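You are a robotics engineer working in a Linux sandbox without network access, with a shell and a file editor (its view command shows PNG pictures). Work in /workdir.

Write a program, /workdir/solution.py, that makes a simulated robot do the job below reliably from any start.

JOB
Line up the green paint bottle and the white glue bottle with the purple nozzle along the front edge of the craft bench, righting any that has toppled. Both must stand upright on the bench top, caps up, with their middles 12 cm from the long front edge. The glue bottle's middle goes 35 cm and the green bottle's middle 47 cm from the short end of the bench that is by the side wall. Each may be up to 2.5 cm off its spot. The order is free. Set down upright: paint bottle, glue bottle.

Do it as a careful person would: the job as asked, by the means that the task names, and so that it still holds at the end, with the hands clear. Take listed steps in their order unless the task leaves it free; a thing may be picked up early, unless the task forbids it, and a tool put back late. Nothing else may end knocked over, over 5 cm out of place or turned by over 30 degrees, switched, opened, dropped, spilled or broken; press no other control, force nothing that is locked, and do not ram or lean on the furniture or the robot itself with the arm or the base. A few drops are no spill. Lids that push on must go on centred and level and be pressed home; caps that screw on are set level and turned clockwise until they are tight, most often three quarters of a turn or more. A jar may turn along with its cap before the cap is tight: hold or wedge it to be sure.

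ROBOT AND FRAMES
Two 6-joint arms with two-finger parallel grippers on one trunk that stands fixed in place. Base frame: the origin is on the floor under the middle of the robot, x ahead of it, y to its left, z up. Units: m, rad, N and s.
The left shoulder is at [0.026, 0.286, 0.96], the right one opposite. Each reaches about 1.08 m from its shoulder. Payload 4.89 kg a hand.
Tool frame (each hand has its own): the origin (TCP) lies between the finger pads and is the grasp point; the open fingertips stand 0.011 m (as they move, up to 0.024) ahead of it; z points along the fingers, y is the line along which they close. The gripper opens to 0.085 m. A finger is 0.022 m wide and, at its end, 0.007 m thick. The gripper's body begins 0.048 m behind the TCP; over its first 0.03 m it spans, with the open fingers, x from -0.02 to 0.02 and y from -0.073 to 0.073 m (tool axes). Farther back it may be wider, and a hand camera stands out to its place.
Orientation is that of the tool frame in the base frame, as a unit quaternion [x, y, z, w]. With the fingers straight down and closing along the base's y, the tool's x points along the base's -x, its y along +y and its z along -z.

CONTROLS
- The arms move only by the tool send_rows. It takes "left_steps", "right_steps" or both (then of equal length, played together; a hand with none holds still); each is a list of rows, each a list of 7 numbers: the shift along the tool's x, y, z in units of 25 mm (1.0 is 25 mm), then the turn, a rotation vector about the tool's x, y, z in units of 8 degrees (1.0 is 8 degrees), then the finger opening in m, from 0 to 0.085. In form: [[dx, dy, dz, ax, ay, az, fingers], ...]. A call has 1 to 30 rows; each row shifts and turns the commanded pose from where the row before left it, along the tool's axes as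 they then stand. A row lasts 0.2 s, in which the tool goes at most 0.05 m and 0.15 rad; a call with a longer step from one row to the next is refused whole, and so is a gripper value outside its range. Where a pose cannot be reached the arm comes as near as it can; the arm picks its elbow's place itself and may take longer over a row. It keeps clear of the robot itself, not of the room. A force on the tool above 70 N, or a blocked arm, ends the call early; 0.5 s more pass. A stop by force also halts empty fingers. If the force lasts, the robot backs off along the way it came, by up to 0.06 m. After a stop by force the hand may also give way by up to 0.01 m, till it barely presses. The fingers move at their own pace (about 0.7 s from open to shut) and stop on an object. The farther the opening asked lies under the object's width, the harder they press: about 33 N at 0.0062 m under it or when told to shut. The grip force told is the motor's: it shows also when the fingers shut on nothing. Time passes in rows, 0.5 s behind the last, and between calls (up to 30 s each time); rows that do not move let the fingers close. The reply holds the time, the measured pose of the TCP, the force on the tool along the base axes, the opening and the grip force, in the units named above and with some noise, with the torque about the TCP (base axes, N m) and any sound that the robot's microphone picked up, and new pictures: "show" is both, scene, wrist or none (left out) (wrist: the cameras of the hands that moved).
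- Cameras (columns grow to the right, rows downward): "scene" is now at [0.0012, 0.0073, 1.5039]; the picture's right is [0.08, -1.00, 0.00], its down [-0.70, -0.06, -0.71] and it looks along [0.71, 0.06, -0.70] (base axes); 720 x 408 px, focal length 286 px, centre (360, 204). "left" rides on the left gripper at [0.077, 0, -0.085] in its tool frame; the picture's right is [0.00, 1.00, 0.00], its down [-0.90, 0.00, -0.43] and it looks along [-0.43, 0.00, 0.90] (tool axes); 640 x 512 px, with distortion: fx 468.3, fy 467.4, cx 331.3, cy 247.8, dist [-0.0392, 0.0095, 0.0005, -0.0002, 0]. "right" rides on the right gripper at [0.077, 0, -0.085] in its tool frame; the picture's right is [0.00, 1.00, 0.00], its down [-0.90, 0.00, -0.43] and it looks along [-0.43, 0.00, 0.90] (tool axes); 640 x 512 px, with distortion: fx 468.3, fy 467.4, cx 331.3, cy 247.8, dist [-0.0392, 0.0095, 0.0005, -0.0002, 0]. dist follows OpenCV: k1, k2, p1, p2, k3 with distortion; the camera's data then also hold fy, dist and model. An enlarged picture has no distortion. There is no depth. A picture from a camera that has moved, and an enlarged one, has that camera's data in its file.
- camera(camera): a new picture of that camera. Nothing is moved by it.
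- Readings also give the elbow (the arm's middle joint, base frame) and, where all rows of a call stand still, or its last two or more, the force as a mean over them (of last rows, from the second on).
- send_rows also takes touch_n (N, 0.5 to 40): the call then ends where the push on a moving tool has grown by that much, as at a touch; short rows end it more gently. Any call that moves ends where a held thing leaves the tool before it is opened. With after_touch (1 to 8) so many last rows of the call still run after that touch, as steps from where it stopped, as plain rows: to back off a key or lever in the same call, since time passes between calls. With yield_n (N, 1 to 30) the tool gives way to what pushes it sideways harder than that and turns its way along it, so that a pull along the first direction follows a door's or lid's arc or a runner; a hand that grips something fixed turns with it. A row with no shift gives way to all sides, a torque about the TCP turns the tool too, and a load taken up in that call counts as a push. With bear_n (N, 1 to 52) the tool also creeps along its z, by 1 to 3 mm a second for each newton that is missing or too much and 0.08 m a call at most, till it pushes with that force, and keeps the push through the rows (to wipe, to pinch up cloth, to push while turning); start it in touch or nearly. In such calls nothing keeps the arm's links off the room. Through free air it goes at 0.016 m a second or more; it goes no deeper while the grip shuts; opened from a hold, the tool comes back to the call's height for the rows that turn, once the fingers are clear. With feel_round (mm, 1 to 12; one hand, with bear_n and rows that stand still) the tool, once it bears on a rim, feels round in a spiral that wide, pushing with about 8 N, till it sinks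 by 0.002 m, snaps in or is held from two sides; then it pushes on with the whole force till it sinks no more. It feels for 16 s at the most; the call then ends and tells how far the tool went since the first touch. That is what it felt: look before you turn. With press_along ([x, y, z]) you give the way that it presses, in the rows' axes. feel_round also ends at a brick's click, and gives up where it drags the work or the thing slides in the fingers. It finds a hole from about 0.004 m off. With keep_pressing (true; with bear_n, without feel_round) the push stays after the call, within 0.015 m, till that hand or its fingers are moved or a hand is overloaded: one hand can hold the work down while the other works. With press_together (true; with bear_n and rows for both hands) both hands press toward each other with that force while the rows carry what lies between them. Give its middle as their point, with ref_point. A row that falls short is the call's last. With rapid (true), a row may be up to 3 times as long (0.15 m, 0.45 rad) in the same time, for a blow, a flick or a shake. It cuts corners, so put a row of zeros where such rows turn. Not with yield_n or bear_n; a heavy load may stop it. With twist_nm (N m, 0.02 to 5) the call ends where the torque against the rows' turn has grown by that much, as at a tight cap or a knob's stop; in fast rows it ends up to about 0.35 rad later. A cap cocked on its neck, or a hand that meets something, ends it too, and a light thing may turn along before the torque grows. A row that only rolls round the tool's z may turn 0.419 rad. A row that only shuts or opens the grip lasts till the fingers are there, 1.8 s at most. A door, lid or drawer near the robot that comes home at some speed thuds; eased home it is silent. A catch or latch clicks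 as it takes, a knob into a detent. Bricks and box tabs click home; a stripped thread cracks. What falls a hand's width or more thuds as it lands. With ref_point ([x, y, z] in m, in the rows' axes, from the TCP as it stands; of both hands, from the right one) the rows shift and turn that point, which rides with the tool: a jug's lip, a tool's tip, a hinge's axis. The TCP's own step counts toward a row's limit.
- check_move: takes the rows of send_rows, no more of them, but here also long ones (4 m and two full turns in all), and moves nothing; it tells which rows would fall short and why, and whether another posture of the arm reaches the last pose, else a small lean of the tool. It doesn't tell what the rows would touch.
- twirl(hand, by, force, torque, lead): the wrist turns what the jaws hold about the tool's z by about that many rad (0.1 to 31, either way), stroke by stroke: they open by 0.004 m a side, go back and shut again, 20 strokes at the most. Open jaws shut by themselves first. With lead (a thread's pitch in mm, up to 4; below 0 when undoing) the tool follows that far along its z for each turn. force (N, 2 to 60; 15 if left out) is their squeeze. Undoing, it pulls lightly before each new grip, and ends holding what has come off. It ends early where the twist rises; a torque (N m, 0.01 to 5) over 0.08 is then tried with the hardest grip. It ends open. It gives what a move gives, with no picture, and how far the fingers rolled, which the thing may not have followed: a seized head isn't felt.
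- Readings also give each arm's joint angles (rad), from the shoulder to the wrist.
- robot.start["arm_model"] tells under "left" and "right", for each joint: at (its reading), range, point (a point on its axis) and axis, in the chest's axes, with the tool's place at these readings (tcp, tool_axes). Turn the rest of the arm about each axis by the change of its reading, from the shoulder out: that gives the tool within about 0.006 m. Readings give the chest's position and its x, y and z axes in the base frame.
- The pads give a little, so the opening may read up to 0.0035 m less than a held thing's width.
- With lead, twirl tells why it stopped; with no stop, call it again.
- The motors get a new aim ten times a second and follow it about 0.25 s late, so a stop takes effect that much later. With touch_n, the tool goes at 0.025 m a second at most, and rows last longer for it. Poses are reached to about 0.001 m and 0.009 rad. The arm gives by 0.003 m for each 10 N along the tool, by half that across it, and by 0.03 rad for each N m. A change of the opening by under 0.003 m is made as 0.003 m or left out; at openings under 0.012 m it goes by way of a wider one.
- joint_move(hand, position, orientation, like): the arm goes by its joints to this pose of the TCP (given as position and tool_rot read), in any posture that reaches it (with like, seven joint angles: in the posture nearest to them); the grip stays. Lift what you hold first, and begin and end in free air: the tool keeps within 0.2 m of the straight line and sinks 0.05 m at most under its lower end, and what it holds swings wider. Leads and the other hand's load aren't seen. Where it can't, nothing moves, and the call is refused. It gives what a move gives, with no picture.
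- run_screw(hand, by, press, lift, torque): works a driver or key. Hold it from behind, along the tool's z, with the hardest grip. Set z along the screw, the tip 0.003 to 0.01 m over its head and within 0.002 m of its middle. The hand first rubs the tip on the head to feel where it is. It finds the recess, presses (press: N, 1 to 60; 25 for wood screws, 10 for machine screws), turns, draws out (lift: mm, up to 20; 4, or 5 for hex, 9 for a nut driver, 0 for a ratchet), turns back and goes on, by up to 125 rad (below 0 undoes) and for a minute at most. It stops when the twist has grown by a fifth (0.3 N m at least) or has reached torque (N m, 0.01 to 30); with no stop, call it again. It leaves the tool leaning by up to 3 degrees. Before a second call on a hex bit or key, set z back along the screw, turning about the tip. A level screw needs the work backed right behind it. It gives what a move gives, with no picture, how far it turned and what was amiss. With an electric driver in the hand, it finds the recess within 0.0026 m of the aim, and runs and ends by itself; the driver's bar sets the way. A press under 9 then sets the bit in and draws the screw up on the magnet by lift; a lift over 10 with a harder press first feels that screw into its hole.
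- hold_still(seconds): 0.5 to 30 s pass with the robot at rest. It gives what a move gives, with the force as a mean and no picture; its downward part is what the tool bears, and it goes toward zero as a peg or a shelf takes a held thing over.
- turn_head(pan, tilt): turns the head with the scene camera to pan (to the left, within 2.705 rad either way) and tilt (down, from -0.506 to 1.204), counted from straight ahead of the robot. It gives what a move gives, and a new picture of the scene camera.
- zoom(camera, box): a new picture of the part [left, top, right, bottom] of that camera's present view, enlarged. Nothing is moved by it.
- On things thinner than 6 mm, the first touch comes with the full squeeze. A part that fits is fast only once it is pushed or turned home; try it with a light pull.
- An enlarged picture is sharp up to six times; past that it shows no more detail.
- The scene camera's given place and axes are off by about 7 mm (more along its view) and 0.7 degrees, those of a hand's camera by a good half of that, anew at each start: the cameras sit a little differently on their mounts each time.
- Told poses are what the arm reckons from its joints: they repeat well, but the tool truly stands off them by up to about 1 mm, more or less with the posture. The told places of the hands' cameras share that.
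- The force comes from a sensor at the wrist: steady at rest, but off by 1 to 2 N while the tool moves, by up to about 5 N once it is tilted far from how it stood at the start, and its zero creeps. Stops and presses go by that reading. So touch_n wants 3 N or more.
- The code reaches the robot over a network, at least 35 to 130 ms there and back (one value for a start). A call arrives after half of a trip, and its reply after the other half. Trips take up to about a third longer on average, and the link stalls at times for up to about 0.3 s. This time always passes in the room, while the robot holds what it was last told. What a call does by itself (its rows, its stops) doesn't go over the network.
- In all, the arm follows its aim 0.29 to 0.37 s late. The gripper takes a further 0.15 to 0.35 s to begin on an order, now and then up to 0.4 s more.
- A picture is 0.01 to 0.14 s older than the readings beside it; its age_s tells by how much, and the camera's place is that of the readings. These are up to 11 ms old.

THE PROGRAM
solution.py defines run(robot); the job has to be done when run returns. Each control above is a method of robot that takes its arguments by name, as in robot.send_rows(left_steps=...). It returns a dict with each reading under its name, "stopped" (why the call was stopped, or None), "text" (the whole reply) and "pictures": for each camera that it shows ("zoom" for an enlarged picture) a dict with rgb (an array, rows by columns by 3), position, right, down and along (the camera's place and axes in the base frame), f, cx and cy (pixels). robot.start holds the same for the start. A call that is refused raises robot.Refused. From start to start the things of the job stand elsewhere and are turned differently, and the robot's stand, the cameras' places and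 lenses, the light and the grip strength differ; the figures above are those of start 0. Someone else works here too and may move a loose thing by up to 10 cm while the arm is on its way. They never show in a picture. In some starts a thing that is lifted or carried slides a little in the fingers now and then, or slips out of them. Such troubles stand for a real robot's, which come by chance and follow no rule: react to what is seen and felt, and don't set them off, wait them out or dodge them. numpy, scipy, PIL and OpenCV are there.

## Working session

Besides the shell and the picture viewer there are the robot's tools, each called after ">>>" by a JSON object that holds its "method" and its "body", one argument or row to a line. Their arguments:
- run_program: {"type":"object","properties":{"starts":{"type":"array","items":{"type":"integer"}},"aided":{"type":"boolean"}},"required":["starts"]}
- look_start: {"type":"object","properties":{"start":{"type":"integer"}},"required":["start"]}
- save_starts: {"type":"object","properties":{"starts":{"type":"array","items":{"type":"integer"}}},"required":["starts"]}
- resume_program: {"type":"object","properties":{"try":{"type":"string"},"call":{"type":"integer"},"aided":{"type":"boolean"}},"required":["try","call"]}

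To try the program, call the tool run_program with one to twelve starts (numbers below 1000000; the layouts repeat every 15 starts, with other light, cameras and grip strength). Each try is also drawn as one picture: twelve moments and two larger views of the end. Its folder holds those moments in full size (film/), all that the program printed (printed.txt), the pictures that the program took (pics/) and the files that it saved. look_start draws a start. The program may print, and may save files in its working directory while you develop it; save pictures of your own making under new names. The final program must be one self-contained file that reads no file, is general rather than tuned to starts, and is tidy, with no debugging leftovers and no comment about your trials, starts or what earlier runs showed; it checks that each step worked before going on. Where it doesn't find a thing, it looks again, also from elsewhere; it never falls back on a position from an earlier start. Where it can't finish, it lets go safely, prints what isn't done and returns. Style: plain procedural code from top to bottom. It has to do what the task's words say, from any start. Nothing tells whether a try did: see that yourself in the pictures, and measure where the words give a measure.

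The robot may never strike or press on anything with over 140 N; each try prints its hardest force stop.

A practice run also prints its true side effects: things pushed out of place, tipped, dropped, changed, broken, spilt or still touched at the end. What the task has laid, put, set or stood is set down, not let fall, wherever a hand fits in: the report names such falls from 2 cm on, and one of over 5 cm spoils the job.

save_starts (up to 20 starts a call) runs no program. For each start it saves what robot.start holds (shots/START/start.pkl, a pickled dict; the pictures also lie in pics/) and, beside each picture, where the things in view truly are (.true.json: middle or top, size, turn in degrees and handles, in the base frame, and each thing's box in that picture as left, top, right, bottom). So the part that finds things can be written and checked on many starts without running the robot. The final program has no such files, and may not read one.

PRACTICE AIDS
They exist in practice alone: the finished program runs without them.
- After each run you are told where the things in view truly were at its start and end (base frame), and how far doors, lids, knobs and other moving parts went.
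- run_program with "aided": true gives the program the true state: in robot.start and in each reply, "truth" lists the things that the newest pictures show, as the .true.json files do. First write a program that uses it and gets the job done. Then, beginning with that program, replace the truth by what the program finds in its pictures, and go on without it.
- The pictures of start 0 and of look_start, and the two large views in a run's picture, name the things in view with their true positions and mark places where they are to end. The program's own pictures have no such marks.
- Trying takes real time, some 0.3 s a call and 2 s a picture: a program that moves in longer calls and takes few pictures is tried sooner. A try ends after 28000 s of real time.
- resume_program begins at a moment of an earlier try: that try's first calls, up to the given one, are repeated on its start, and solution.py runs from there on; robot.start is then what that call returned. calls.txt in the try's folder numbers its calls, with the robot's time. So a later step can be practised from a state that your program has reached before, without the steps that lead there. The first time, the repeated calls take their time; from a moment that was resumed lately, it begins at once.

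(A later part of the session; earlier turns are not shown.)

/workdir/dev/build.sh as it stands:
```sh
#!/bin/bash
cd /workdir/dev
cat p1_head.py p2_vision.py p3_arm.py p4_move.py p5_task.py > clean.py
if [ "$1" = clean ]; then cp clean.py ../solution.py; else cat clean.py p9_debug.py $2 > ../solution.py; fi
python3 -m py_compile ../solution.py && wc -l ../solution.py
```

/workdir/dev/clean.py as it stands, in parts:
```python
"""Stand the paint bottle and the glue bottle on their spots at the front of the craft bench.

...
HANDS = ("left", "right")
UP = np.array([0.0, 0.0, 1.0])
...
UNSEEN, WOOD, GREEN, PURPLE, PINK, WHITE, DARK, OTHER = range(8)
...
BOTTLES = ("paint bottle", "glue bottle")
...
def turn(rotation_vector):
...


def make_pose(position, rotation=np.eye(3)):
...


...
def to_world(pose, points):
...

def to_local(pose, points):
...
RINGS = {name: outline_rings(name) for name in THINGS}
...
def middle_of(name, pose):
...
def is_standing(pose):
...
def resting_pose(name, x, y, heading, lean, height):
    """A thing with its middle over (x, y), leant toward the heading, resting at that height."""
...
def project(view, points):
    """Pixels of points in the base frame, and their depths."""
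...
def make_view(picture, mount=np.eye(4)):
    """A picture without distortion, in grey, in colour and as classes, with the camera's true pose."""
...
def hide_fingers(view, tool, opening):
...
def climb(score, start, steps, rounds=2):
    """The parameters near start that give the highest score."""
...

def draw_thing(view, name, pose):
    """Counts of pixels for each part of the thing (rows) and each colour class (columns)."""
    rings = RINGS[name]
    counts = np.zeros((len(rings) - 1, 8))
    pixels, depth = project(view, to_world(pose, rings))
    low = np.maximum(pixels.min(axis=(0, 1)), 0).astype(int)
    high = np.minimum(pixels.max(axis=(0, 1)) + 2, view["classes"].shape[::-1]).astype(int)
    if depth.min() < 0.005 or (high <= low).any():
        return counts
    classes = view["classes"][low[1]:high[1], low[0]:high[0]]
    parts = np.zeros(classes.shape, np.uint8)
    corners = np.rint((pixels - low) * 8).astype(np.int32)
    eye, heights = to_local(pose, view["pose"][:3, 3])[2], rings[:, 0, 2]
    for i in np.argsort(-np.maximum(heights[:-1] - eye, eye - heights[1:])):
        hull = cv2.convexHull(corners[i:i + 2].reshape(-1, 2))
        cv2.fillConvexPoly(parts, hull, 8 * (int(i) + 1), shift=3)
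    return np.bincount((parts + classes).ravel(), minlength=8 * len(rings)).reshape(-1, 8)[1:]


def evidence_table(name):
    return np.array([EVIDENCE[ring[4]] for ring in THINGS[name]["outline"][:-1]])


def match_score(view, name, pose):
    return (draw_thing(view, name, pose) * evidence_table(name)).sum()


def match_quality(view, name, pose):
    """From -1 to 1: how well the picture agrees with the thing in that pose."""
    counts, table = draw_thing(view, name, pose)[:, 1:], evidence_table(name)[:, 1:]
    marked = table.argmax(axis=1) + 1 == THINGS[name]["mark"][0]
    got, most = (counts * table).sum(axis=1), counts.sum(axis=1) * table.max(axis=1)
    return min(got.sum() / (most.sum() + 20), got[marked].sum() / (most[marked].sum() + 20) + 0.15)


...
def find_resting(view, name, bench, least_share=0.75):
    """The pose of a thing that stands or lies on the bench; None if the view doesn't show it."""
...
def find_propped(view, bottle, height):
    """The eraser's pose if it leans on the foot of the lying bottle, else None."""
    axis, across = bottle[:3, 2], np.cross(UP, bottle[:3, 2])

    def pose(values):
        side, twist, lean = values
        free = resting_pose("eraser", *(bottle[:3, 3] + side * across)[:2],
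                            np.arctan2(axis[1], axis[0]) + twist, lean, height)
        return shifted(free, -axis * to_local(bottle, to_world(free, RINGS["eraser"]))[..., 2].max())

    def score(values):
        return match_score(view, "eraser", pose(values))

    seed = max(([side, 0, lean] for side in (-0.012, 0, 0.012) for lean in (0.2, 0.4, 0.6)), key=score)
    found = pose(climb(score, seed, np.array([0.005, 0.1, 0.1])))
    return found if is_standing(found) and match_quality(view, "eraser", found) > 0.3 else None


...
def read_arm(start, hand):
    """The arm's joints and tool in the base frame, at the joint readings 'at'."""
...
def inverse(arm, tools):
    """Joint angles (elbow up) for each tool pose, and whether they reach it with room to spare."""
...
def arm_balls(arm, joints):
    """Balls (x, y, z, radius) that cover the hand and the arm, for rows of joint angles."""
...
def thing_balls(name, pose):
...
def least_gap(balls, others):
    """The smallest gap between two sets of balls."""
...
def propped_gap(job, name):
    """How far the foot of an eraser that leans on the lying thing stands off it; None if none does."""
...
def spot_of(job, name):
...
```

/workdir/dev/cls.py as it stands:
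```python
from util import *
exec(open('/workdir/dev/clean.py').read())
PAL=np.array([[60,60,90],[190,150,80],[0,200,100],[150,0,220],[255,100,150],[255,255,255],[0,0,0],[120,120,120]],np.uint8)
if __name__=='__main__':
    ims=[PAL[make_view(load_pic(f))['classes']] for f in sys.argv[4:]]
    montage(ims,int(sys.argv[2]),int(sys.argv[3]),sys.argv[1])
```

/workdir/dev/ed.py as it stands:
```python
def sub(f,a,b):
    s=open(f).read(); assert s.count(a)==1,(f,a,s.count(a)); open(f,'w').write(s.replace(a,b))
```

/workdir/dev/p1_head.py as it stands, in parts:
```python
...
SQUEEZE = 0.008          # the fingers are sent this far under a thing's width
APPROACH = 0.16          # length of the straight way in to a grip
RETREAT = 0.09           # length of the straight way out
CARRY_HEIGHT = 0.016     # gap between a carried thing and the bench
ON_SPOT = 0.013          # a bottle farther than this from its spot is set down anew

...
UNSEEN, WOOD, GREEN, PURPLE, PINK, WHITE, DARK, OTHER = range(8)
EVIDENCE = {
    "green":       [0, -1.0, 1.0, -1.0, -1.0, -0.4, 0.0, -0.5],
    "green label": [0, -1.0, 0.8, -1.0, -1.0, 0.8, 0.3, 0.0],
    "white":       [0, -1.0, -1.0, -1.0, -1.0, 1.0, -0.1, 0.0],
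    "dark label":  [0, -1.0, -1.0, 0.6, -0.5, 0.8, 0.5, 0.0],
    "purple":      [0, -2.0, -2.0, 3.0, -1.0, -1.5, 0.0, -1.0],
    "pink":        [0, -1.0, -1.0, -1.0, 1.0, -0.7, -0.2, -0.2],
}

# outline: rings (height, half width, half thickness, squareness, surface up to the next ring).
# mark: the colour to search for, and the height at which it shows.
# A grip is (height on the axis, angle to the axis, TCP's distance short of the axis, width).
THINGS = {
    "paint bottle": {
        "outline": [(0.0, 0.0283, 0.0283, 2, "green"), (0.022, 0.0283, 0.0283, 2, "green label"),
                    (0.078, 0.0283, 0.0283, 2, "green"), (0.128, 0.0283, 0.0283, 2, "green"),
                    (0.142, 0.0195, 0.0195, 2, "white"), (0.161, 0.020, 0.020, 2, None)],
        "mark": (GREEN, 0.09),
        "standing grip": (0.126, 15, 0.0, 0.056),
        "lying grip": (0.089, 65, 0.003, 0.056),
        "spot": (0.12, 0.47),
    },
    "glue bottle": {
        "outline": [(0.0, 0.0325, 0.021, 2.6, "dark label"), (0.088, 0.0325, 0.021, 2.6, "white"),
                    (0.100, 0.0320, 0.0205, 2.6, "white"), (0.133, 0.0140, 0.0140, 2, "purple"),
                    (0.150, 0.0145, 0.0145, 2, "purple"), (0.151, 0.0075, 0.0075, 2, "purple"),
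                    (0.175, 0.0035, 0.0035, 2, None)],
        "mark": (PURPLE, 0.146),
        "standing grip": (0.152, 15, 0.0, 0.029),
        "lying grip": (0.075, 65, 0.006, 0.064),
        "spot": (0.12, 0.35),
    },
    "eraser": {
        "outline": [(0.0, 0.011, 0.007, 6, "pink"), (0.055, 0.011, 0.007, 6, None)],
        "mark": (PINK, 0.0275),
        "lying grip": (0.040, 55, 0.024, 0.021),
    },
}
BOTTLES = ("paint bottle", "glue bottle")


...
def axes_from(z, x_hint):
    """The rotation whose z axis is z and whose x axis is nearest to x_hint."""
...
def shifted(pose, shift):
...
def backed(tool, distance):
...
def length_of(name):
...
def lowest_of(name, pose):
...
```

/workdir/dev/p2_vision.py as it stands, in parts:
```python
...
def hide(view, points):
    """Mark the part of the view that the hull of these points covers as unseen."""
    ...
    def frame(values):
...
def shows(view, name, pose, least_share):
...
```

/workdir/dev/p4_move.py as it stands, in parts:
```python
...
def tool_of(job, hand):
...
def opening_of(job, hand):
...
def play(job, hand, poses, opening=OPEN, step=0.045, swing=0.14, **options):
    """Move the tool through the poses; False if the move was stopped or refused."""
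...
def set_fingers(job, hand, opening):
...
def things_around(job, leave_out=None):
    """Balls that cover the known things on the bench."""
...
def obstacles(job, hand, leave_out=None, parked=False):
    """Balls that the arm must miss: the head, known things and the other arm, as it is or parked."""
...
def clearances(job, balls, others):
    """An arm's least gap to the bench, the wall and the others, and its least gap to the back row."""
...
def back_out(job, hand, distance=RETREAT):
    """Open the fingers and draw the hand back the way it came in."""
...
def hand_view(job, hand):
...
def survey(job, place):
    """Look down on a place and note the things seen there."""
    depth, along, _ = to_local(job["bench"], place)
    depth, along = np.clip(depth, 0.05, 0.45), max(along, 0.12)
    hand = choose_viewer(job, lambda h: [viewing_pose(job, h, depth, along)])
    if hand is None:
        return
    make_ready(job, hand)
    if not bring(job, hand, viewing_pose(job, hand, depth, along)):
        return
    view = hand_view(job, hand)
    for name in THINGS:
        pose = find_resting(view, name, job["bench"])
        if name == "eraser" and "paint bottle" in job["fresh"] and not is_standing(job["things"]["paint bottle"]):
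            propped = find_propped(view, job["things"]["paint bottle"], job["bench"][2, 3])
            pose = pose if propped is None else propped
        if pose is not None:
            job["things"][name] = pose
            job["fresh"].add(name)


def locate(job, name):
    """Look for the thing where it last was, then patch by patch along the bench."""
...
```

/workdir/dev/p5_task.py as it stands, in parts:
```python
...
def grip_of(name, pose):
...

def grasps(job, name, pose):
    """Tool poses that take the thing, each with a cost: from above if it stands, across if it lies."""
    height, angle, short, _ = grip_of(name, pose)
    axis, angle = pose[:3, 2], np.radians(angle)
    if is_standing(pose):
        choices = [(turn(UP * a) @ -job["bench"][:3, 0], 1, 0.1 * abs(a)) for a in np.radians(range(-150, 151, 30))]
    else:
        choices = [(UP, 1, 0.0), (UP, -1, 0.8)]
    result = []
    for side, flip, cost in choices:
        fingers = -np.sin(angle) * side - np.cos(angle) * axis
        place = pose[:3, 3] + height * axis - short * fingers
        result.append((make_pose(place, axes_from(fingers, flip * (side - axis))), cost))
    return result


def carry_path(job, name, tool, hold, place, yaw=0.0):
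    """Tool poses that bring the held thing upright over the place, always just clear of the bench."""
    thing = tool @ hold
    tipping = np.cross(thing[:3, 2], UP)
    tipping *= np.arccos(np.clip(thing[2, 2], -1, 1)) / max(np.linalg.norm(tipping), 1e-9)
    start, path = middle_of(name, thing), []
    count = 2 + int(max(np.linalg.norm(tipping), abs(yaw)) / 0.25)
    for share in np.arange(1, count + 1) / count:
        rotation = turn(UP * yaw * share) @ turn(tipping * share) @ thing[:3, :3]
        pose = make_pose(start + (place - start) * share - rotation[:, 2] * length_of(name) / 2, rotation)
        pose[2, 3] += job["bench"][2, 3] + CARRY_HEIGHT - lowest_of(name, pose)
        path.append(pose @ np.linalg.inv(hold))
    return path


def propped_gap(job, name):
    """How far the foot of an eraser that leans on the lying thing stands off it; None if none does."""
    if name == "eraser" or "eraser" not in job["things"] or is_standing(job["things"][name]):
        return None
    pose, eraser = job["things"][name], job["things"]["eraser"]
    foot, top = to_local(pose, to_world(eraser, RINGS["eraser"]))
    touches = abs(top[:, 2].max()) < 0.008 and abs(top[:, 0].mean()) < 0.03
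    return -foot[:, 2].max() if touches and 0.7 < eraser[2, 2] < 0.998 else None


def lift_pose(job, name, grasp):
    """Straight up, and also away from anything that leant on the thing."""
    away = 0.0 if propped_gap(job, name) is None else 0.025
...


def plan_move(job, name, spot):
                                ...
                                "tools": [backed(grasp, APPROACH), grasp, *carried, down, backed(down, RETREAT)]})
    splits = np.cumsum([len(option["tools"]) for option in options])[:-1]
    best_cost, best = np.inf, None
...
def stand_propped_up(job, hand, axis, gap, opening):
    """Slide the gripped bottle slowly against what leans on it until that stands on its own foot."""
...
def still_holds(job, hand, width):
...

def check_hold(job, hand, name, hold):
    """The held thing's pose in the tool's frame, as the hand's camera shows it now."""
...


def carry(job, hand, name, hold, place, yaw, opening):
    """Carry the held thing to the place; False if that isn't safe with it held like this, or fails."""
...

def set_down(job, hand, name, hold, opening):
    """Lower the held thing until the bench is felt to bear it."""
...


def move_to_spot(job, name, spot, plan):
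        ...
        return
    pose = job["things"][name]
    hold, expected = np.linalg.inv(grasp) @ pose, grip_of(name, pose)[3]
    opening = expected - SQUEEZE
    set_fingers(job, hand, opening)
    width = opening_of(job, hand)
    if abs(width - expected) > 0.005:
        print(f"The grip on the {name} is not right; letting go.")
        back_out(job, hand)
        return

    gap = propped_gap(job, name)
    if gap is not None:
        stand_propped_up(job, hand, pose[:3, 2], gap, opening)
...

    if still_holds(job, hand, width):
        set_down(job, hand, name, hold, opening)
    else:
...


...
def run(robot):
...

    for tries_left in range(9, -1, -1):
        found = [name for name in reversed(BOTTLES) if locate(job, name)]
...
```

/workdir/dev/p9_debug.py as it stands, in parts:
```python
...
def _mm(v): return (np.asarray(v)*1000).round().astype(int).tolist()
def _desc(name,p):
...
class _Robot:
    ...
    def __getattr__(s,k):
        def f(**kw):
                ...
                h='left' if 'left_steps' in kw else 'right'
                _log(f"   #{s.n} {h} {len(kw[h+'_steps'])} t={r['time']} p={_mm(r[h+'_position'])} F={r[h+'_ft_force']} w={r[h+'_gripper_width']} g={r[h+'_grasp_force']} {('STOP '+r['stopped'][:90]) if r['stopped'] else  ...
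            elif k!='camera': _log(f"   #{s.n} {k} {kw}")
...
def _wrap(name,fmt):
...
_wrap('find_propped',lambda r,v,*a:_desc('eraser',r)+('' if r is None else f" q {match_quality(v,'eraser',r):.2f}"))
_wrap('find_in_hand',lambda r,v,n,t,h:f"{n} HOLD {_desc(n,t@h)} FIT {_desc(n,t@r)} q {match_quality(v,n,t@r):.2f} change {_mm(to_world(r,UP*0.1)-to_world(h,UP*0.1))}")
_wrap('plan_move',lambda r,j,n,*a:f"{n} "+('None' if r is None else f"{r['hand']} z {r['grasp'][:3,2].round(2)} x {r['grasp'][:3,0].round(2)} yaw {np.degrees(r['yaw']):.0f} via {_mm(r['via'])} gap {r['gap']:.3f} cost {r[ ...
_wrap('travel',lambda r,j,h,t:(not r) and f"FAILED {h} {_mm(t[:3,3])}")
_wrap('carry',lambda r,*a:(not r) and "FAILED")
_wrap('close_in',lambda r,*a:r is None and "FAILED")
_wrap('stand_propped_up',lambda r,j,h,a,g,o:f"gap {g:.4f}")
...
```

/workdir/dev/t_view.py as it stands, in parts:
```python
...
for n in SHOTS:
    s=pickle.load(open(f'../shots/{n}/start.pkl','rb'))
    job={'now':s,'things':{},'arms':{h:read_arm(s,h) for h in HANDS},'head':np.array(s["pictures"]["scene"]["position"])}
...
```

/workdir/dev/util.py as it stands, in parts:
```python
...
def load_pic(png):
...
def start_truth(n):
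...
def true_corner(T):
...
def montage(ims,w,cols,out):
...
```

```bash
cd /workdir/dev; grep -n "eraser\|find_propped" ../runs/009_start1/log.txt | head -4 | cut -c1-150; python3 - <<'E'
from ed import sub
s=open('p2_vision.py').read()
a=s.index('def draw_thing'); b=s.index('def evidence_table')
s=s[:a]+'''def draw_thing(view, name, pose):
    """The window of the view that the thing covers, and the part of it seen at each pixel (0: none)."""
    rings = RINGS[name]
    pixels, depth = project(view, to_world(pose, rings))
    low = np.maximum(pixels.min(axis=(0, 1)) - 2, 0).astype(int)
    high = np.minimum(pixels.max(axis=(0, 1)) + 4, view["classes"].shape[::-1]).astype(int)
    if depth.min() < 0.005 or (high <= low).any():
        return np.s_[:1, :1], np.zeros((1, 1), np.uint8)
    parts = np.zeros((high - low)[::-1], np.uint8)
    corners = np.rint((pixels - low) * 8).astype(np.int32)
    eye, heights = to_local(pose, view["pose"][:3, 3])[2], rings[:, 0, 2]
    for i in np.argsort(-np.maximum(heights[:-1] - eye, eye - heights[1:])):
        cv2.fillConvexPoly(parts, cv2.convexHull(corners[i:i + 2].reshape(-1, 2)), int(i) + 1, shift=3)
    return np.s_[low[1]:high[1], low[0]:high[0]], parts


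def class_counts(view, name, pose):
    """Counts of pixels for each part of the thing (rows) and each colour class (columns)."""
    window, parts = draw_thing(view, name, pose)
    return np.bincount((8 * parts + view["classes"][window]).ravel(), minlength=8 * len(RINGS[name])).reshape(-1, 8)[1:]


'''+s[b:]
s=s.replace('(draw_thing(view, name, pose) * evidence','(class_counts(view, name, pose) * evidence').replace('counts, table = draw_thing(','counts, table = class_counts(')
open('p2_vision.py','w').write(s)
E
./build.sh
cat > t_held.py <<'E'
from util import *
import time
exec(open('clean.py').read())
if os.path.exists('exp.py'): exec(open('exp.py').read())
rows=[]; ims=[]
for f in sorted(glob.glob('../runs/*/held.pkl')):
    for k,d in enumerate(pickle.load(open(f,'rb'))):
        if d['truth'] is None: continue
        v=make_view(d['pic'],d['mount']); hide_fingers(v,d['tool'],d['opening']); n=d['name']
        t=time.time(); r=find_in_hand(v,n,d['tool'],d['hold']); t=time.time()-t
        c=np.array(d['truth']['centre'])
        def e(h):
            p=d['tool']@h; return (middle_of(n,p)-c-p[:3,2]*(0.0015 if n[0]=='p' else 0))*1000, np.degrees(np.arccos(np.clip(p[2,2],-1,1)))-d['truth']['tilt']
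        (eh,th),(ef,tf)=e(d['hold']),e(r)
        rows.append((n[0],np.linalg.norm(eh),np.linalg.norm(ef),tf,t))
        if np.linalg.norm(eh)>7 or np.linalg.norm(ef)>6 or abs(tf)>4:
            print(f.split('/')[2],k,n[0],'hold',eh.round().astype(int),round(th),'fit',ef.round().astype(int),round(tf),'tt',d['truth']['tilt'])
            if np.linalg.norm(ef)>6 and len(ims)<6:
                im=(np.exp(v['colours'])-8).clip(0,255).astype(np.uint8); w,p=draw_thing(v,n,d['tool']@r)
                im[w][cv2.morphologyEx(p,cv2.MORPH_GRADIENT,np.ones((2,2)))>0]=(255,0,0); ims.append(im)
for n in 'pg':
    a=np.array([r[1:] for r in rows if r[0]==n]); print(n,len(a),'fit err median/90/max',np.percentile(a[:,1],[50,90,100]).round(1),'tilt',np.percentile(abs(a[:,2]),[50,90,100]).round(1),'time',a[:,3].mean().round(2))
if ims: montage(ims,420,3,'/tmp/m.png')
E
cat > exp.py <<'E'
def find_in_hand(view, name, tool, hold):
    steps = [cv2.Sobel(view["colours"], cv2.CV_32F, *order) for order in ((1, 0), (0, 1))]
    sharp = np.sum(steps[0] ** 2 + steps[1] ** 2, axis=2) ** 0.25
    edges = [cv2.GaussianBlur(sharp, (0, 0), blur) for blur in (5, 1.5)]

    def slid(values):
        return make_pose(values[:3], turn([0, values[3], 0])) @ hold

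    def score(values, edge):
        window, parts = draw_thing(view, name, tool @ slid(values))
        rim = cv2.morphologyEx(np.minimum(parts, 1), cv2.MORPH_GRADIENT, np.ones((3, 3))) > 0
        on_rim = edge[window][rim & (view["classes"][window] != UNSEEN)]
        return (on_rim.sum() / (len(on_rim) + 100) + 0.5 * match_quality(view, name, tool @ slid(values))
                - 2 * np.linalg.norm(values[:3]) - 0.1 * abs(values[3]))

    down = -tool[2, :3]
    seeds = [[*(down * drop), swing] for drop in (0, 0.008, 0.016) for swing in (0, -0.12, 0.12, -0.3, 0.3)]
    found = []
    for values in sorted(seeds, key=lambda v: score(v, edges[0]), reverse=True)[:3]:
        for edge, scale in zip(edges, (1, 0.4)):
            values = climb(lambda v: score(v, edge), values, scale * np.array([0.004, 0.002, 0.004, 0.06]), 1)
        found.append(values)
    return slid(max(found, key=lambda v: score(v, edges[1])))
E
python3 t_held.py
```

```text
14:find_propped None (0.0s)
1096 ../solution.py
009_start1 4 g hold [-4  1 15] -6 fit [ 8 11  0] 10 tt 7
009_start1 5 g hold [-5  1 16] -6 fit [ 8 12  0] 10 tt 6
009_start1 6 g hold [ 1  1 16] 0 fit [ 0 -2  2] 1 tt 0
009_start1 7 g hold [ 1  0 16] 0 fit [ 0 -3  3] 1 tt 1
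009_start1 8 g hold [ 0  0 16] 0 fit [-1 -2  3] 2 tt 0
009_start3 0 p hold [-1 -1 -2] 0 fit [ 0  1 -6] 1 tt 90
009_start3 1 p hold [1 1 2] -1 fit [7 5 1] 0 tt 1
009_start3 2 p hold [1 0 1] 0 fit [6 4 1] 1 tt 0
009_start3 3 g hold [ 1  0 14] 0 fit [  5   0 -10] 0 tt 0
009_start3 4 g hold [ 0  1 14] 0 fit [ 4  0 -9] 0 tt 0
009_start3 5 g hold [ 1  1 14] 0 fit [ 5  0 -9] 0 tt 0
009_start4 0 p hold [ 0 -2 17] 0 fit [-2 -2 -3] -1 tt 90
009_start4 1 p hold [-16   8   2] 0 fit [-7  0  5] 0 tt 1
009_start4 2 p hold [-17   8   4] -1 fit [ 1 -3  2] -1 tt 1
009_start4 7 g hold [-7  7 17] -8 fit [17  6 -5] 9 tt 8
009_start4 8 g hold [-14   6  16] -13 fit [12  5  0] 9 tt 13
009_start4 11 g hold [ 1  0 17] 0 fit [ 2 -1 -3] 2 tt 0
009_start5 0 p hold [ 0 -3  0] 0 fit [ 1  1 -9] 0 tt 90
009_start5 1 p hold [0 0 3] 0 fit [ 4 -4  4] 1 tt 0
009_start6 0 p hold [ 0  0 -1] 0 fit [ 0 -1 -6] 0 tt 90
009_start6 1 p hold [0 0 0] -1 fit [6 4 0] -1 tt 1
009_start6 2 p hold [0 0 0] 0 fit [6 4 0] 0 tt 0
009_start6 3 g hold [-1  0 -1] -1 fit [ 5  1 -7] 3 tt 1
009_start6 4 g hold [-1  1 -1] -1 fit [ 6  2 -9] 0 tt 1
009_start6 5 g hold [-2  0 -1] 0 fit [ 4  1 -8] 2 tt 0
p 21 fit err median/90/max [4.5 8.5 9.2] tilt [0.8 2.7 3.8] time 0.52
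g 24 fit err median/90/max [ 4.2 13.5 18.6] tilt [ 1.7  9.  10. ] time 0.36
```

View /tmp/m.png

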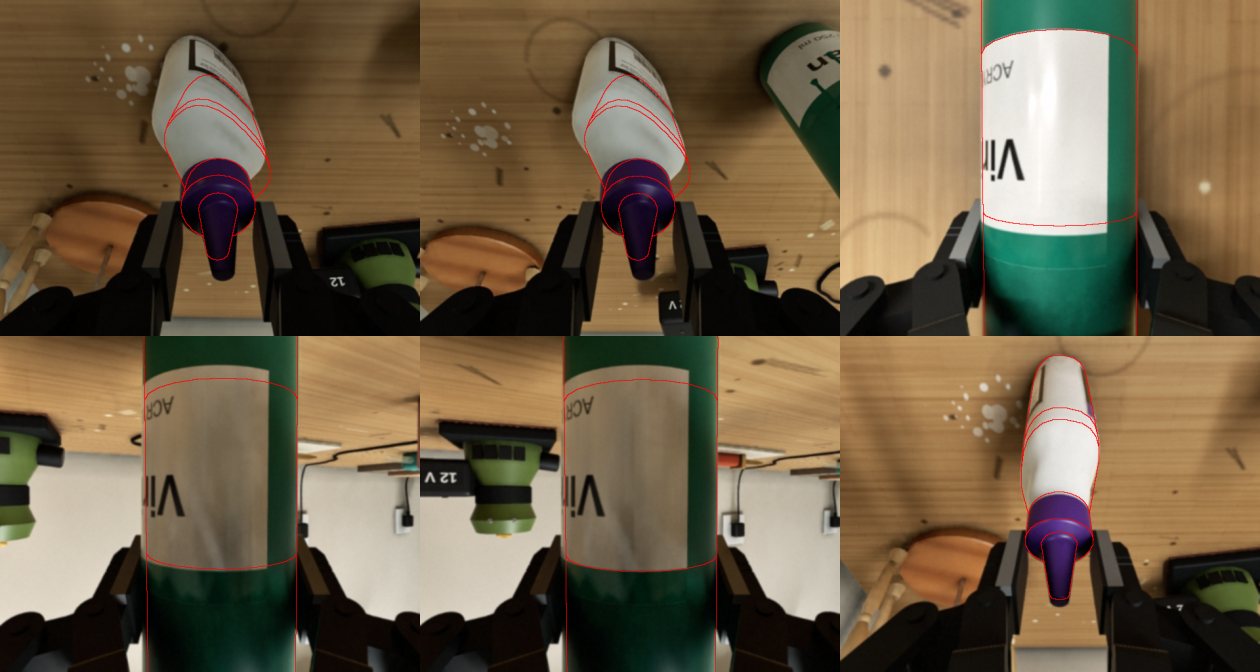

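```bash
cd /workdir/dev; cat > t_prop.py <<'E'
from cls import *
import re
ims=[]
for d in sorted(glob.glob('../runs/0*_start*')):
    n=int(d.split('start')[-1]); 
    if int(d.split('/')[-1][:3])<7 or not os.path.exists(f'../shots/{n%15}'): continue
    T=start_truth(n%15); c,yaw=true_corner(T); B=make_pose([*c,0.86],turn(UP*yaw))
    for f in sorted(glob.glob(d+'/pics/*[tr].png'))[2:]:
        if 'scene' in f: continue
        P=load_pic(f); l=to_local(B,P['position'])
        if not (l[2]>0.38 and 0.5<l[1]<0.72 and l[0]<0.06 and abs(np.array(P['right'])@B[:3,0])<0.1): continue
        v=make_view(P); p=find_resting(v,'paint bottle',B)
        if p is None or is_standing(p) or abs(to_local(B,middle_of('paint bottle',p))[1]-0.647)>0.015: continue
        e=find_propped(v,p,0.86)
        print(f[8:].replace('/pics/',' ')[:-4], None if e is None else f"lean {np.degrees(np.arccos(e[2,2])):.0f} q {match_quality(v,'eraser',e):.2f} gap {propped_gap({'things':{'eraser':e,'paint bottle':p}},'paint bottle')}"[:28],end=' | ')
        if e is None or len(ims)<4:
            u=project(v,p[:3,3])[0].astype(int); w=np.s_[u[1]-50:u[1]+50,u[0]-50:u[0]+90]
            ims+=[(np.exp(v['colours'])-8).clip(0,255).astype(np.uint8)[w],PAL[v['classes']][w]]
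        break
montage(ims[:12],300,4,'/tmp/m.png')
E
python3 t_prop.py
```

```text
007_start0 027_left lean 15 q 0.73 gap 0.0140742 | 007_start1 024_left None | 008_start0 025_left lean 18 q 0.49 gap 0.0164939 | 008_start10 025_left lean 20 q 0.53 gap 0.0185743 | 008_start2 025_left None | 008_start3 025_left lean 18 q 0.56 gap 0.0168562 | 008_start4 025_left lean 19 q 0.34 gap 0.0175172 | 008_start7 025_left lean 17 q 0.59 gap 0.0160650 | 008_start8 025_left lean 20 q 0.32 gap 0.0185029 | 008_start9 025_left lean 18 q 0.53 gap 0.0171907 | 009_start1 017_left None | 009_start11 025_left lean 17 q 0.44 gap 0.0156642 | 009_start3 025_left lean 19 q 0.52 gap 0.0174216 | 009_start4 026_left lean 18 q 0.34 gap 0.0173827 | 009_start5 025_left None | 009_start6 026_left lean 18 q 0.59 gap 0.0170280 | 
```

View /tmp/m.png

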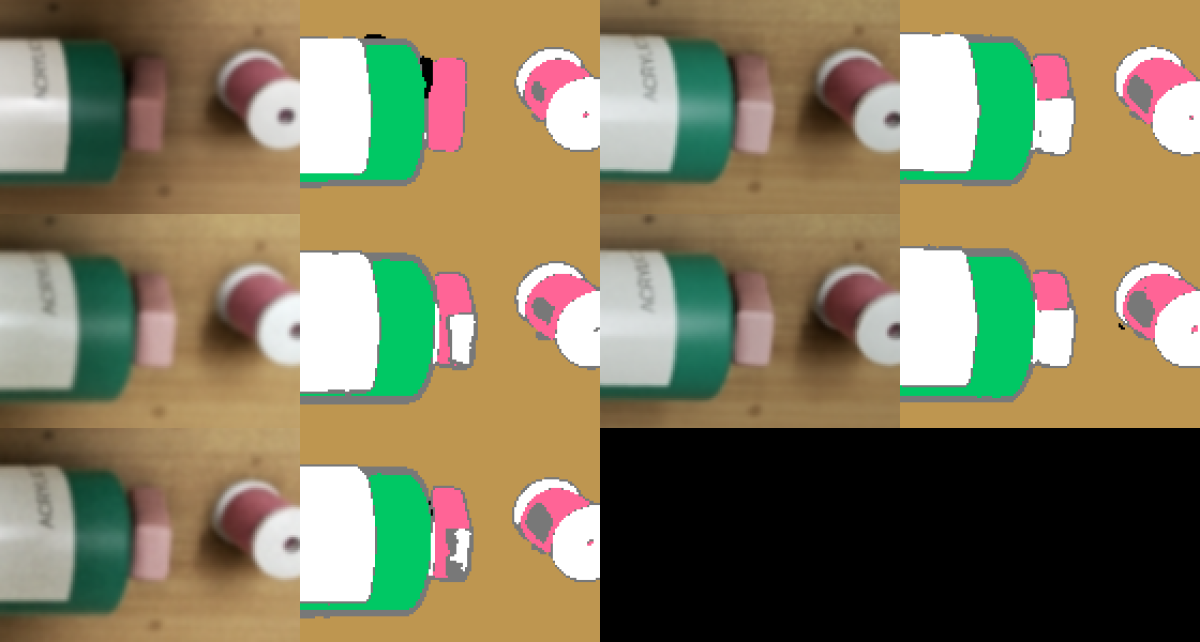

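```bash
cd /workdir/dev; grep -l "close_in FAILED" ../runs/*/log.txt; python3 -c "
from util import *
T=start_truth(0); print(T['thread spool'])"
python3 - <<'E'
from ed import sub
s=open('p1_head.py').read()
a=s.index('EVIDENCE = {'); b=s.index('BOTTLES = (')
s=s[:a]+'''EVIDENCE = {
    "green":       [0, -1.0, 1.0, -1.0, -1.0, -0.4, 0.0, -0.5],
    "green label": [0, -1.0, 0.8, -1.0, -1.0, 0.8, 0.3, 0.0],
    "white":       [0, -1.0, -1.0, -1.0, -0.5, 1.0, -0.1, 0.0],
    "dark label":  [0, -1.0, -1.0, 0.6, -0.5, 0.8, 0.5, 0.0],
    "purple":      [0, -2.0, -2.0, 3.0, -1.0, -1.5, 0.0, -1.0],
    "pink":        [0, -1.0, -1.0, -1.0, 1.0, -0.5, 0.0, 0.4],
    "pale pink":   [0, -1.0, -1.0, -1.0, 1.0, 0.5, -0.1, 0.1],
}

# outline: rings (height, half width, half thickness, squareness, surface up to the next ring).
# mark: the colour to search for, and the height at which it shows.
# A grip is (height on the axis, TCP's distance short of the axis, width).
THINGS = {
    "paint bottle": {
        "outline": [(0.0, 0.0283, 0.0283, 2, "green"), (0.022, 0.0283, 0.0283, 2, "green label"),
                    (0.078, 0.0283, 0.0283, 2, "green"), (0.128, 0.0283, 0.0283, 2, "green"),
                    (0.142, 0.0195, 0.0195, 2, "white"), (0.161, 0.020, 0.020, 2, None)],
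        "mark": (GREEN, 0.09),
        "standing grip": (0.120, 0.0, 0.056),
        "lying grip": (0.089, 0.002, 0.056),
        "spot": (0.12, 0.47),
    },
    "glue bottle": {
        "outline": [(0.0, 0.0325, 0.021, 2.6, "dark label"), (0.088, 0.0325, 0.021, 2.6, "white"),
                    (0.100, 0.0320, 0.0205, 2.6, "white"), (0.133, 0.0140, 0.0140, 2, "purple"),
                    (0.150, 0.0145, 0.0145, 2, "purple"), (0.151, 0.0075, 0.0075, 2, "purple"),
                    (0.175, 0.0035, 0.0035, 2, None)],
        "mark": (PURPLE, 0.146),
        "standing grip": (0.152, 0.0, 0.029),
        "lying grip": (0.075, 0.006, 0.064),
        "spot": (0.12, 0.35),
    },
    "spool": {
        "outline": [(0.0, 0.0165, 0.0165, 2, "white"), (0.004, 0.0155, 0.0155, 2, "pink"),
                    (0.038, 0.0155, 0.0155, 2, "white"), (0.042, 0.0165, 0.0165, 2, None)],
        "mark": (PINK, 0.021),
    },
    "eraser": {
        "outline": [(0.0, 0.011, 0.007, 6, "pale pink"), (0.055, 0.011, 0.007, 6, None)],
        "mark": (PINK, 0.0275),
    },
}
'''+s[b:]
s=s.replace('ON_SPOT = 0.013 ','REGRIP_SLIDE = 0.008     # a thing that has slid this far in the fingers is set down and gripped anew\nON_SPOT = 0.013 ')
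open('p1_head.py','w').write(s)

s=open('p2_vision.py').read()
a=s.index('def find_in_hand')
s=s[:a]+'''def find_in_hand(view, name, tool, hold):
    """The thing's pose in the tool's frame, after it may have slid or swung between the pads."""
    slopes = [cv2.Sobel(view["colours"], cv2.CV_32F, *order) for order in ((1, 0), (0, 1))]
    edges = np.sum(slopes[0] ** 2 + slopes[1] ** 2, axis=2) ** 0.25
    wide, narrow = (cv2.GaussianBlur(edges, (0, 0), blur) for blur in (5, 1.5))

    def slid(values):
        return make_pose(values[:3], turn([0, values[3], 0])) @ hold

    def score(values, edge_map):
        window, parts = draw_thing(view, name, tool @ slid(values))
        rim = cv2.morphologyEx(np.minimum(parts, 1), cv2.MORPH_GRADIENT, np.ones((3, 3))) > 0
        on_rim = edge_map[window][rim & (view["classes"][window] != UNSEEN)]
        return (on_rim.sum() / (len(on_rim) + 100) + 0.5 * match_quality(view, name, tool @ slid(values))
                - 2 * np.linalg.norm(values[:3]) - 0.1 * abs(values[3]))

    steps, found = np.array([0.004, 0.002, 0.004, 0.06]), []
    for swing in (0, -0.15, 0.15):
        seeds = [[*(-drop * tool[2, :3]), swing] for drop in (0, 0.008, 0.016)]
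        values = climb(lambda v: score(v, wide), max(seeds, key=lambda v: score(v, wide)), steps, 1)
        found.append(climb(lambda v: score(v, narrow), values, 0.4 * steps, 1))
    return slid(max(found, key=lambda v: score(v, narrow)))


'''
open('p2_vision.py','w').write(s)

sub('p4_move.py','''            job["fresh"].add(name)
''','''            job["fresh"].add(name)
            if name == "spool":
                hide(view, to_world(pose, RINGS[name]).reshape(-1, 3))
''')

s=open('p5_task.py').read()
a=s.index('def grasps('); b=s.index('def propped_gap')
s=s[:a]+'''def grasps(job, name, pose):
    """Tool poses that take the thing, each with a cost: from above if it stands, across if it lies."""
    height, short, _ = grip_of(name, pose)
    axis = pose[:3, 2]
    if is_standing(pose):
        choices = [(turn(UP * a) @ -job["bench"][:3, 0], 15, 1, 0.1 * abs(a)) for a in np.radians(range(-150, 151, 30))]
    else:
        choices = [(UP, 65, 1, 0.0), (UP, 65, -1, 0.8), (UP, 85, -1, 1.2)]
    result = []
    for side, angle, camera_side, cost in choices:
        fingers = -np.sin(np.radians(angle)) * side - np.cos(np.radians(angle)) * axis
        place = pose[:3, 3] + height * axis - short * fingers
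        result.append((make_pose(place, axes_from(fingers, camera_side * (side - axis))), cost))
    return result


def carry_path(job, name, thing, place, yaw=0.0):
    """Poses that bring the thing upright over the place, always just clear of the bench."""
    tipping = np.cross(thing[:3, 2], UP)
    tipping *= np.arccos(np.clip(thing[2, 2], -1, 1)) / max(np.linalg.norm(tipping), 1e-9)
    start, path = middle_of(name, thing), []
    count = 1 + int(max(np.linalg.norm(tipping) / 0.27, abs(yaw) / 0.35, np.linalg.norm((place - start)[:2]) / 0.025))
    for share in np.arange(1, count + 1) / count:
        rotation = turn(UP * yaw * share) @ turn(tipping * share) @ thing[:3, :3]
        pose = make_pose(start + (place - start) * share - rotation[:, 2] * length_of(name) / 2, rotation)
        path.append(shifted(pose, UP * (job["bench"][2, 3] + CARRY_HEIGHT - lowest_of(name, pose))))
    return path


'''+s[b:]
s=s.replace('''    if name == "eraser" or "eraser" not in job["things"] or''','''    if "eraser" not in job["things"] or''')
a=s.index('def lift_pose('); b=s.index('    splits = np.cumsum')
s=s[:a]+'''def way_to(job, name, via, yaw, spot):
    """The thing's poses on its way: up and away from what leant on it, upright by the via point,
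    and on to the spot."""
    pose = job["things"][name]
    away = 0.0 if propped_gap(job, name) is None else 0.025
    way = [shifted(pose, UP * CARRY_HEIGHT + away * pose[:3, 2])]
    way += carry_path(job, name, way[-1], via, yaw)
    return way + carry_path(job, name, way[-1], spot)


def plan_move(job, name, spot):
    """The best hand, grasp and way for standing the thing on the spot; None if there is none."""
    pose, options = job["things"][name], []
    for yaw in np.radians((0, -60, 60) if is_standing(pose) else range(-180, 181, 30)):
        for bend in (0.0, -0.07, 0.1):
            via = (middle_of(name, pose) + spot) / 2 + bend * job["bench"][:3, 0]
            way = way_to(job, name, via, yaw, spot)
            balls = np.array([thing_balls(name, step) for step in way])
            gap = min(least_gap(balls, things_around(job, name)), 0.02)
            for grasp, grasp_cost in grasps(job, name, pose):
                carried = np.array(way) @ np.linalg.inv(pose) @ grasp
                down = shifted(carried[-1], -UP * CARRY_HEIGHT)
                options.append({"grasp": grasp, "via": via, "yaw": yaw, "gap": gap,
                                "cost": grasp_cost + 8 * abs(bend) - 60 * gap,
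                                "tools": [backed(grasp, APPROACH), grasp, *carried, down, backed(down, RETREAT)]})
'''+s[b:]
a=s.index('def check_hold('); b=s.index('def set_down')
s=s[:a]+'''def carry(job, hand, name, way, hold, opening):
    """Carry the gripped thing along the way in short legs, looking after each whether it has slid.
    Gives its latest pose in the tool's frame. Ends early where it is better set down and gripped anew."""
    arm, gripped, width = job["arms"][hand], hold, opening_of(job, hand)
    first_seen = find_in_hand(hand_view(job, hand), name, tool_of(job, hand), hold)
    gap = propped_gap(job, name)
    if gap is not None:
        stand_propped_up(job, hand, job["things"][name][:3, 2], gap, opening)
    for leg in [way[:1]] + [way[i:i + 2] for i in range(1, len(way), 2)]:
        tools = list(np.array(leg) @ np.linalg.inv(hold))
        joints, good = inverse(arm, tools)
        if hold is not gripped and not (good.all() and clearances(
                job, arm_balls(arm, joints), obstacles(job, hand, name))[0] > -0.003):
            break
        if not play(job, hand, tools, opening, step=0.013, swing=0.1) or not still_holds(job, hand, width):
            break
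        change = find_in_hand(hand_view(job, hand), name, tool_of(job, hand), first_seen) @ np.linalg.inv(first_seen)
        slide = np.linalg.norm(middle_of(name, change @ gripped) - middle_of(name, gripped))
        if slide > 0.004:
            hold = change @ gripped
        if slide > REGRIP_SLIDE and not 0.1 < leg[-1][2, 2] < 0.99:
            print(f"The {name} slid in the fingers; setting it down to grip it anew.")
            break
    return hold


'''+s[b:]
a=s.index('    pose = job["things"][name]\n    hold, expected'); b=s.index('    if still_holds(job, hand, width):\n        set_down')
s=s[:a]+'''    pose = job["things"][name]
    expected = grip_of(name, pose)[2]
    opening = expected - SQUEEZE
    set_fingers(job, hand, opening)
    width = opening_of(job, hand)
    if abs(width - expected) > 0.005:
        print(f"The grip on the {name} is not right; letting go.")
        back_out(job, hand)
        return
    way = way_to(job, name, plan["via"], plan["yaw"], spot)
    hold = carry(job, hand, name, way, np.linalg.inv(grasp) @ pose, opening)
'''+s[b:]
s=s.replace('range(9, -1, -1)','range(16, -1, -1)')
open('p5_task.py','w').write(s)
sub('p9_debug.py',"""_wrap('carry',lambda r,*a:(not r) and "FAILED")\n""","""_wrap('carry',lambda r,j,h,n,*a:_desc(n,tool_of(j,h)@r))\n""")
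sub('p9_debug.py','''f"{n} HOLD {_desc(n,t@h)} FIT {_desc(n,t@r)} q {match_quality(v,n,t@r):.2f} change {_mm(to_world(r,UP*0.1)-to_world(h,UP*0.1))}"''','''f"{n[0]} {_desc(n,t@r)} change {_mm(middle_of(n,r)-middle_of(n,h))} {np.degrees(Rotation.from_matrix(r[:3,:3]@h[:3,:3].T).as_rotvec()[1]):.0f}"''')
E
rm exp.py; ./build.sh; python3 t_held.py | tail -14; python3 t_prop.py
```

```text
{'name': 'thread spool', 'centre': [0.72, 0.331, 0.881], 'size': [0.028, 0.028, 0.043], 'yaw': -90.0, 'tilt': 0, 'foot_top_z': [0.86, 0.903]}
1110 ../solution.py
009_start4 2 p hold [-17   8   4] -1 fit [-11   7   2] 2 tt 1
009_start4 7 g hold [-7  7 17] -8 fit [17  6 -4] 9 tt 8
009_start4 8 g hold [-14   6  16] -13 fit [13  5 -1] 9 tt 13
009_start4 11 g hold [ 1  0 17] 0 fit [ 2 -1 -3] 2 tt 0
009_start5 0 p hold [ 0 -3  0] 0 fit [  1   2 -10] 2 tt 90
009_start5 1 p hold [0 0 3] 0 fit [ 4 -4  4] 1 tt 0
009_start6 0 p hold [ 0  0 -1] 0 fit [ 0 -1 -6] 0 tt 90
009_start6 1 p hold [0 0 0] -1 fit [6 4 1] 0 tt 1
009_start6 2 p hold [0 0 0] 0 fit [7 4 0] 0 tt 0
009_start6 3 g hold [-1  0 -1] -1 fit [ 5  1 -7] 3 tt 1
009_start6 4 g hold [-1  1 -1] -1 fit [ 6  2 -9] 0 tt 1
009_start6 5 g hold [-2  0 -1] 0 fit [ 5  1 -7] 4 tt 0
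p 21 fit err median/90/max [ 4.4  8.8 13. ] tilt [0.8 2.2 3.8] time 0.48
g 24 fit err median/90/max [ 4.2 14.  18.2] tilt [1.5 3.9 8.9] time 0.36
007_start0 027_left lean 15 q 0.76 gap 0.0143091 | 007_start1 024_left lean 19 q 0.48 gap 0.0179400 | 008_start0 025_left lean 18 q 0.61 gap 0.0167743 | 008_start10 025_left lean 20 q 0.60 gap 0.0184179 | 008_start2 025_left lean 20 q 0.47 gap 0.0183642 | 008_start3 025_left lean 18 q 0.64 gap 0.0168664 | 008_start4 025_left lean 18 q 0.50 gap 0.0169924 | 008_start7 025_left lean 17 q 0.66 gap 0.0161435 | 008_start8 025_left lean 20 q 0.44 gap 0.0185032 | 008_start9 025_left lean 18 q 0.65 gap 0.0167625 | 009_start1 017_left lean 19 q 0.47 gap 0.0174326 | 009_start11 025_left lean 18 q 0.56 gap 0.0167791 | 009_start3 025_left lean 19 q 0.59 gap 0.0173758 | 009_start4 026_left lean 18 q 0.50 gap 0.0173870 | 009_start5 025_left lean 18 q 0.51 gap 0.0165184 | 009_start6 026_left lean 17 q 0.65 gap 0.0164356 | 
```

```bash
cd /workdir/dev; python3 - <<'E'
from ed import sub
sub('p1_head.py','(0.120, 0.0, 0.056)','(0.125, 0.0, 0.056)')
sub('p1_head.py','''[(0.0, 0.0165, 0.0165, 2, "white"), (0.004, 0.0155, 0.0155, 2, "pink"),
                    (0.038, 0.0155, 0.0155, 2, "white"), (0.042, 0.0165, 0.0165, 2, None)]''','''[(0.0, 0.014, 0.014, 2, "white"), (0.004, 0.013, 0.013, 2, "pink"),
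                    (0.039, 0.013, 0.013, 2, "white"), (0.043, 0.014, 0.014, 2, None)]''')
sub('p2_vision.py','match_quality(view, "eraser", found) > 0.3','match_quality(view, "eraser", found) > 0.2')
sub('p5_task.py','''        change = find_in_hand(hand_view(job, hand), name, tool_of(job, hand), first_seen) @ np.linalg.inv(first_seen)
        slide = np.linalg.norm(middle_of(name, change @ gripped) - middle_of(name, gripped))
        if slide > 0.004:
            hold = change @ gripped
''','''        now = bias @ find_in_hand(hand_view(job, hand), name, tool_of(job, hand), np.linalg.inv(bias) @ hold)
        slide = np.linalg.norm(middle_of(name, now) - middle_of(name, gripped))
        hold = now if slide > 0.004 else gripped
''')
sub('p5_task.py','''    first_seen = find_in_hand(hand_view(job, hand), name, tool_of(job, hand), hold)
''','''    bias = hold @ np.linalg.inv(find_in_hand(hand_view(job, hand), name, tool_of(job, hand), hold))
''')
E
./build.sh
cat > t_cov.py <<'E'
from util import *
from multiprocessing import Pool
os.environ['OMP_NUM_THREADS']='1'
exec(open('clean.py').read())
def mk(n):
    s=pickle.load(open(f'../shots/{n}/start.pkl','rb')); T=start_truth(n); c,yaw=true_corner(T); B=make_pose([*c,0.86],turn(UP*yaw))
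    return {'now':s,'bench':B,'things':{},'arms':{h:read_arm(s,h) for h in HANDS},'head':np.array(s["pictures"]["scene"]["position"])},yaw
def one(a):
    n,name,d,l=a; job,yaw=mk(n); B=job['bench']; out=''
    for hd in list(range(0,360,30))+[None]:
        def put(nm,d,l,hd): p=to_world(B,[d,l,0]); return resting_pose(nm,p[0],p[1],yaw+np.radians(hd or 0),0 if hd is None else np.pi/2,0.86)
        job['things']={name:put(name,d,l,hd)}
        o=BOTTLES[1-BOTTLES.index(name)]; job['things'][o]=put(o,0.2,0.23,None) if name[0]=='p' else put(o,0.12,0.47,None)
        r=plan_move(job,name,spot_of(job,name))
        out+=(' ' if hd is None else '')+('.' if r is None else (r['hand'][0] if r['gap']>0.004 else r['hand'][0].upper()))
    return f"{n} {name[0]} {d} {l}: {out}"
if __name__=='__main__':
    A=[(n,nm,d,l) for n in (0,1) for nm,L in (('paint bottle',(0.42,0.55,0.72)),('glue bottle',(0.15,0.3))) for l in L for d in (0.07,0.15,0.24)]
    R=Pool(os.cpu_count()).map(one,A)
    for i in range(0,len(R),3): print(' | '.join(R[i:i+3]))
E
nproc; time OMP_NUM_THREADS=1 OPENBLAS_NUM_THREADS=1 python3 t_cov.py
```

```text
1109 ../solution.py
2
0 p 0.07 0.42: .lllrrllrrrr l | 0 p 0.15 0.42: ..llrrllrrr. r | 0 p 0.24 0.42: ...lrrrlrr.. r
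0 p 0.07 0.55: llllllrllrr. r | 0 p 0.15 0.55: ..lllllllrr. l | 0 p 0.24 0.55: ...llllllr.. l
0 p 0.07 0.72: llllllllllll l | 0 p 0.15 0.72: .lllllllllll l | 0 p 0.24 0.72: ..llllllllll l
0 g 0.07 0.15: rrrrrr.r.... r | 0 g 0.15 0.15: rrrrrr.r.... r | 0 g 0.24 0.15: ...rrr.r.... r
0 g 0.07 0.3: rrrrrrlrrrrr r | 0 g 0.15 0.3: ..rrrrrrrrrr r | 0 g 0.24 0.3: ....rrrrrrr. r
1 p 0.07 0.42: llllllllllll l | 1 p 0.15 0.42: llllllllllll l | 1 p 0.24 0.42: llllllllllll l
1 p 0.07 0.55: llllllllllll l | 1 p 0.15 0.55: llllllllllll l | 1 p 0.24 0.55: llllllllllll l
1 p 0.07 0.72: llllllllllll l | 1 p 0.15 0.72: llllllllllll l | 1 p 0.24 0.72: llllllllllll l
1 g 0.07 0.15: llllllllllll l | 1 g 0.15 0.15: llllllllllll l | 1 g 0.24 0.15: lllllllllll. l
1 g 0.07 0.3: llllllllllll l | 1 g 0.15 0.3: llllllllllll l | 1 g 0.24 0.3: llllllllllll l
real	2m0.637s
user	3m48.758s
sys	0m1.404s
```

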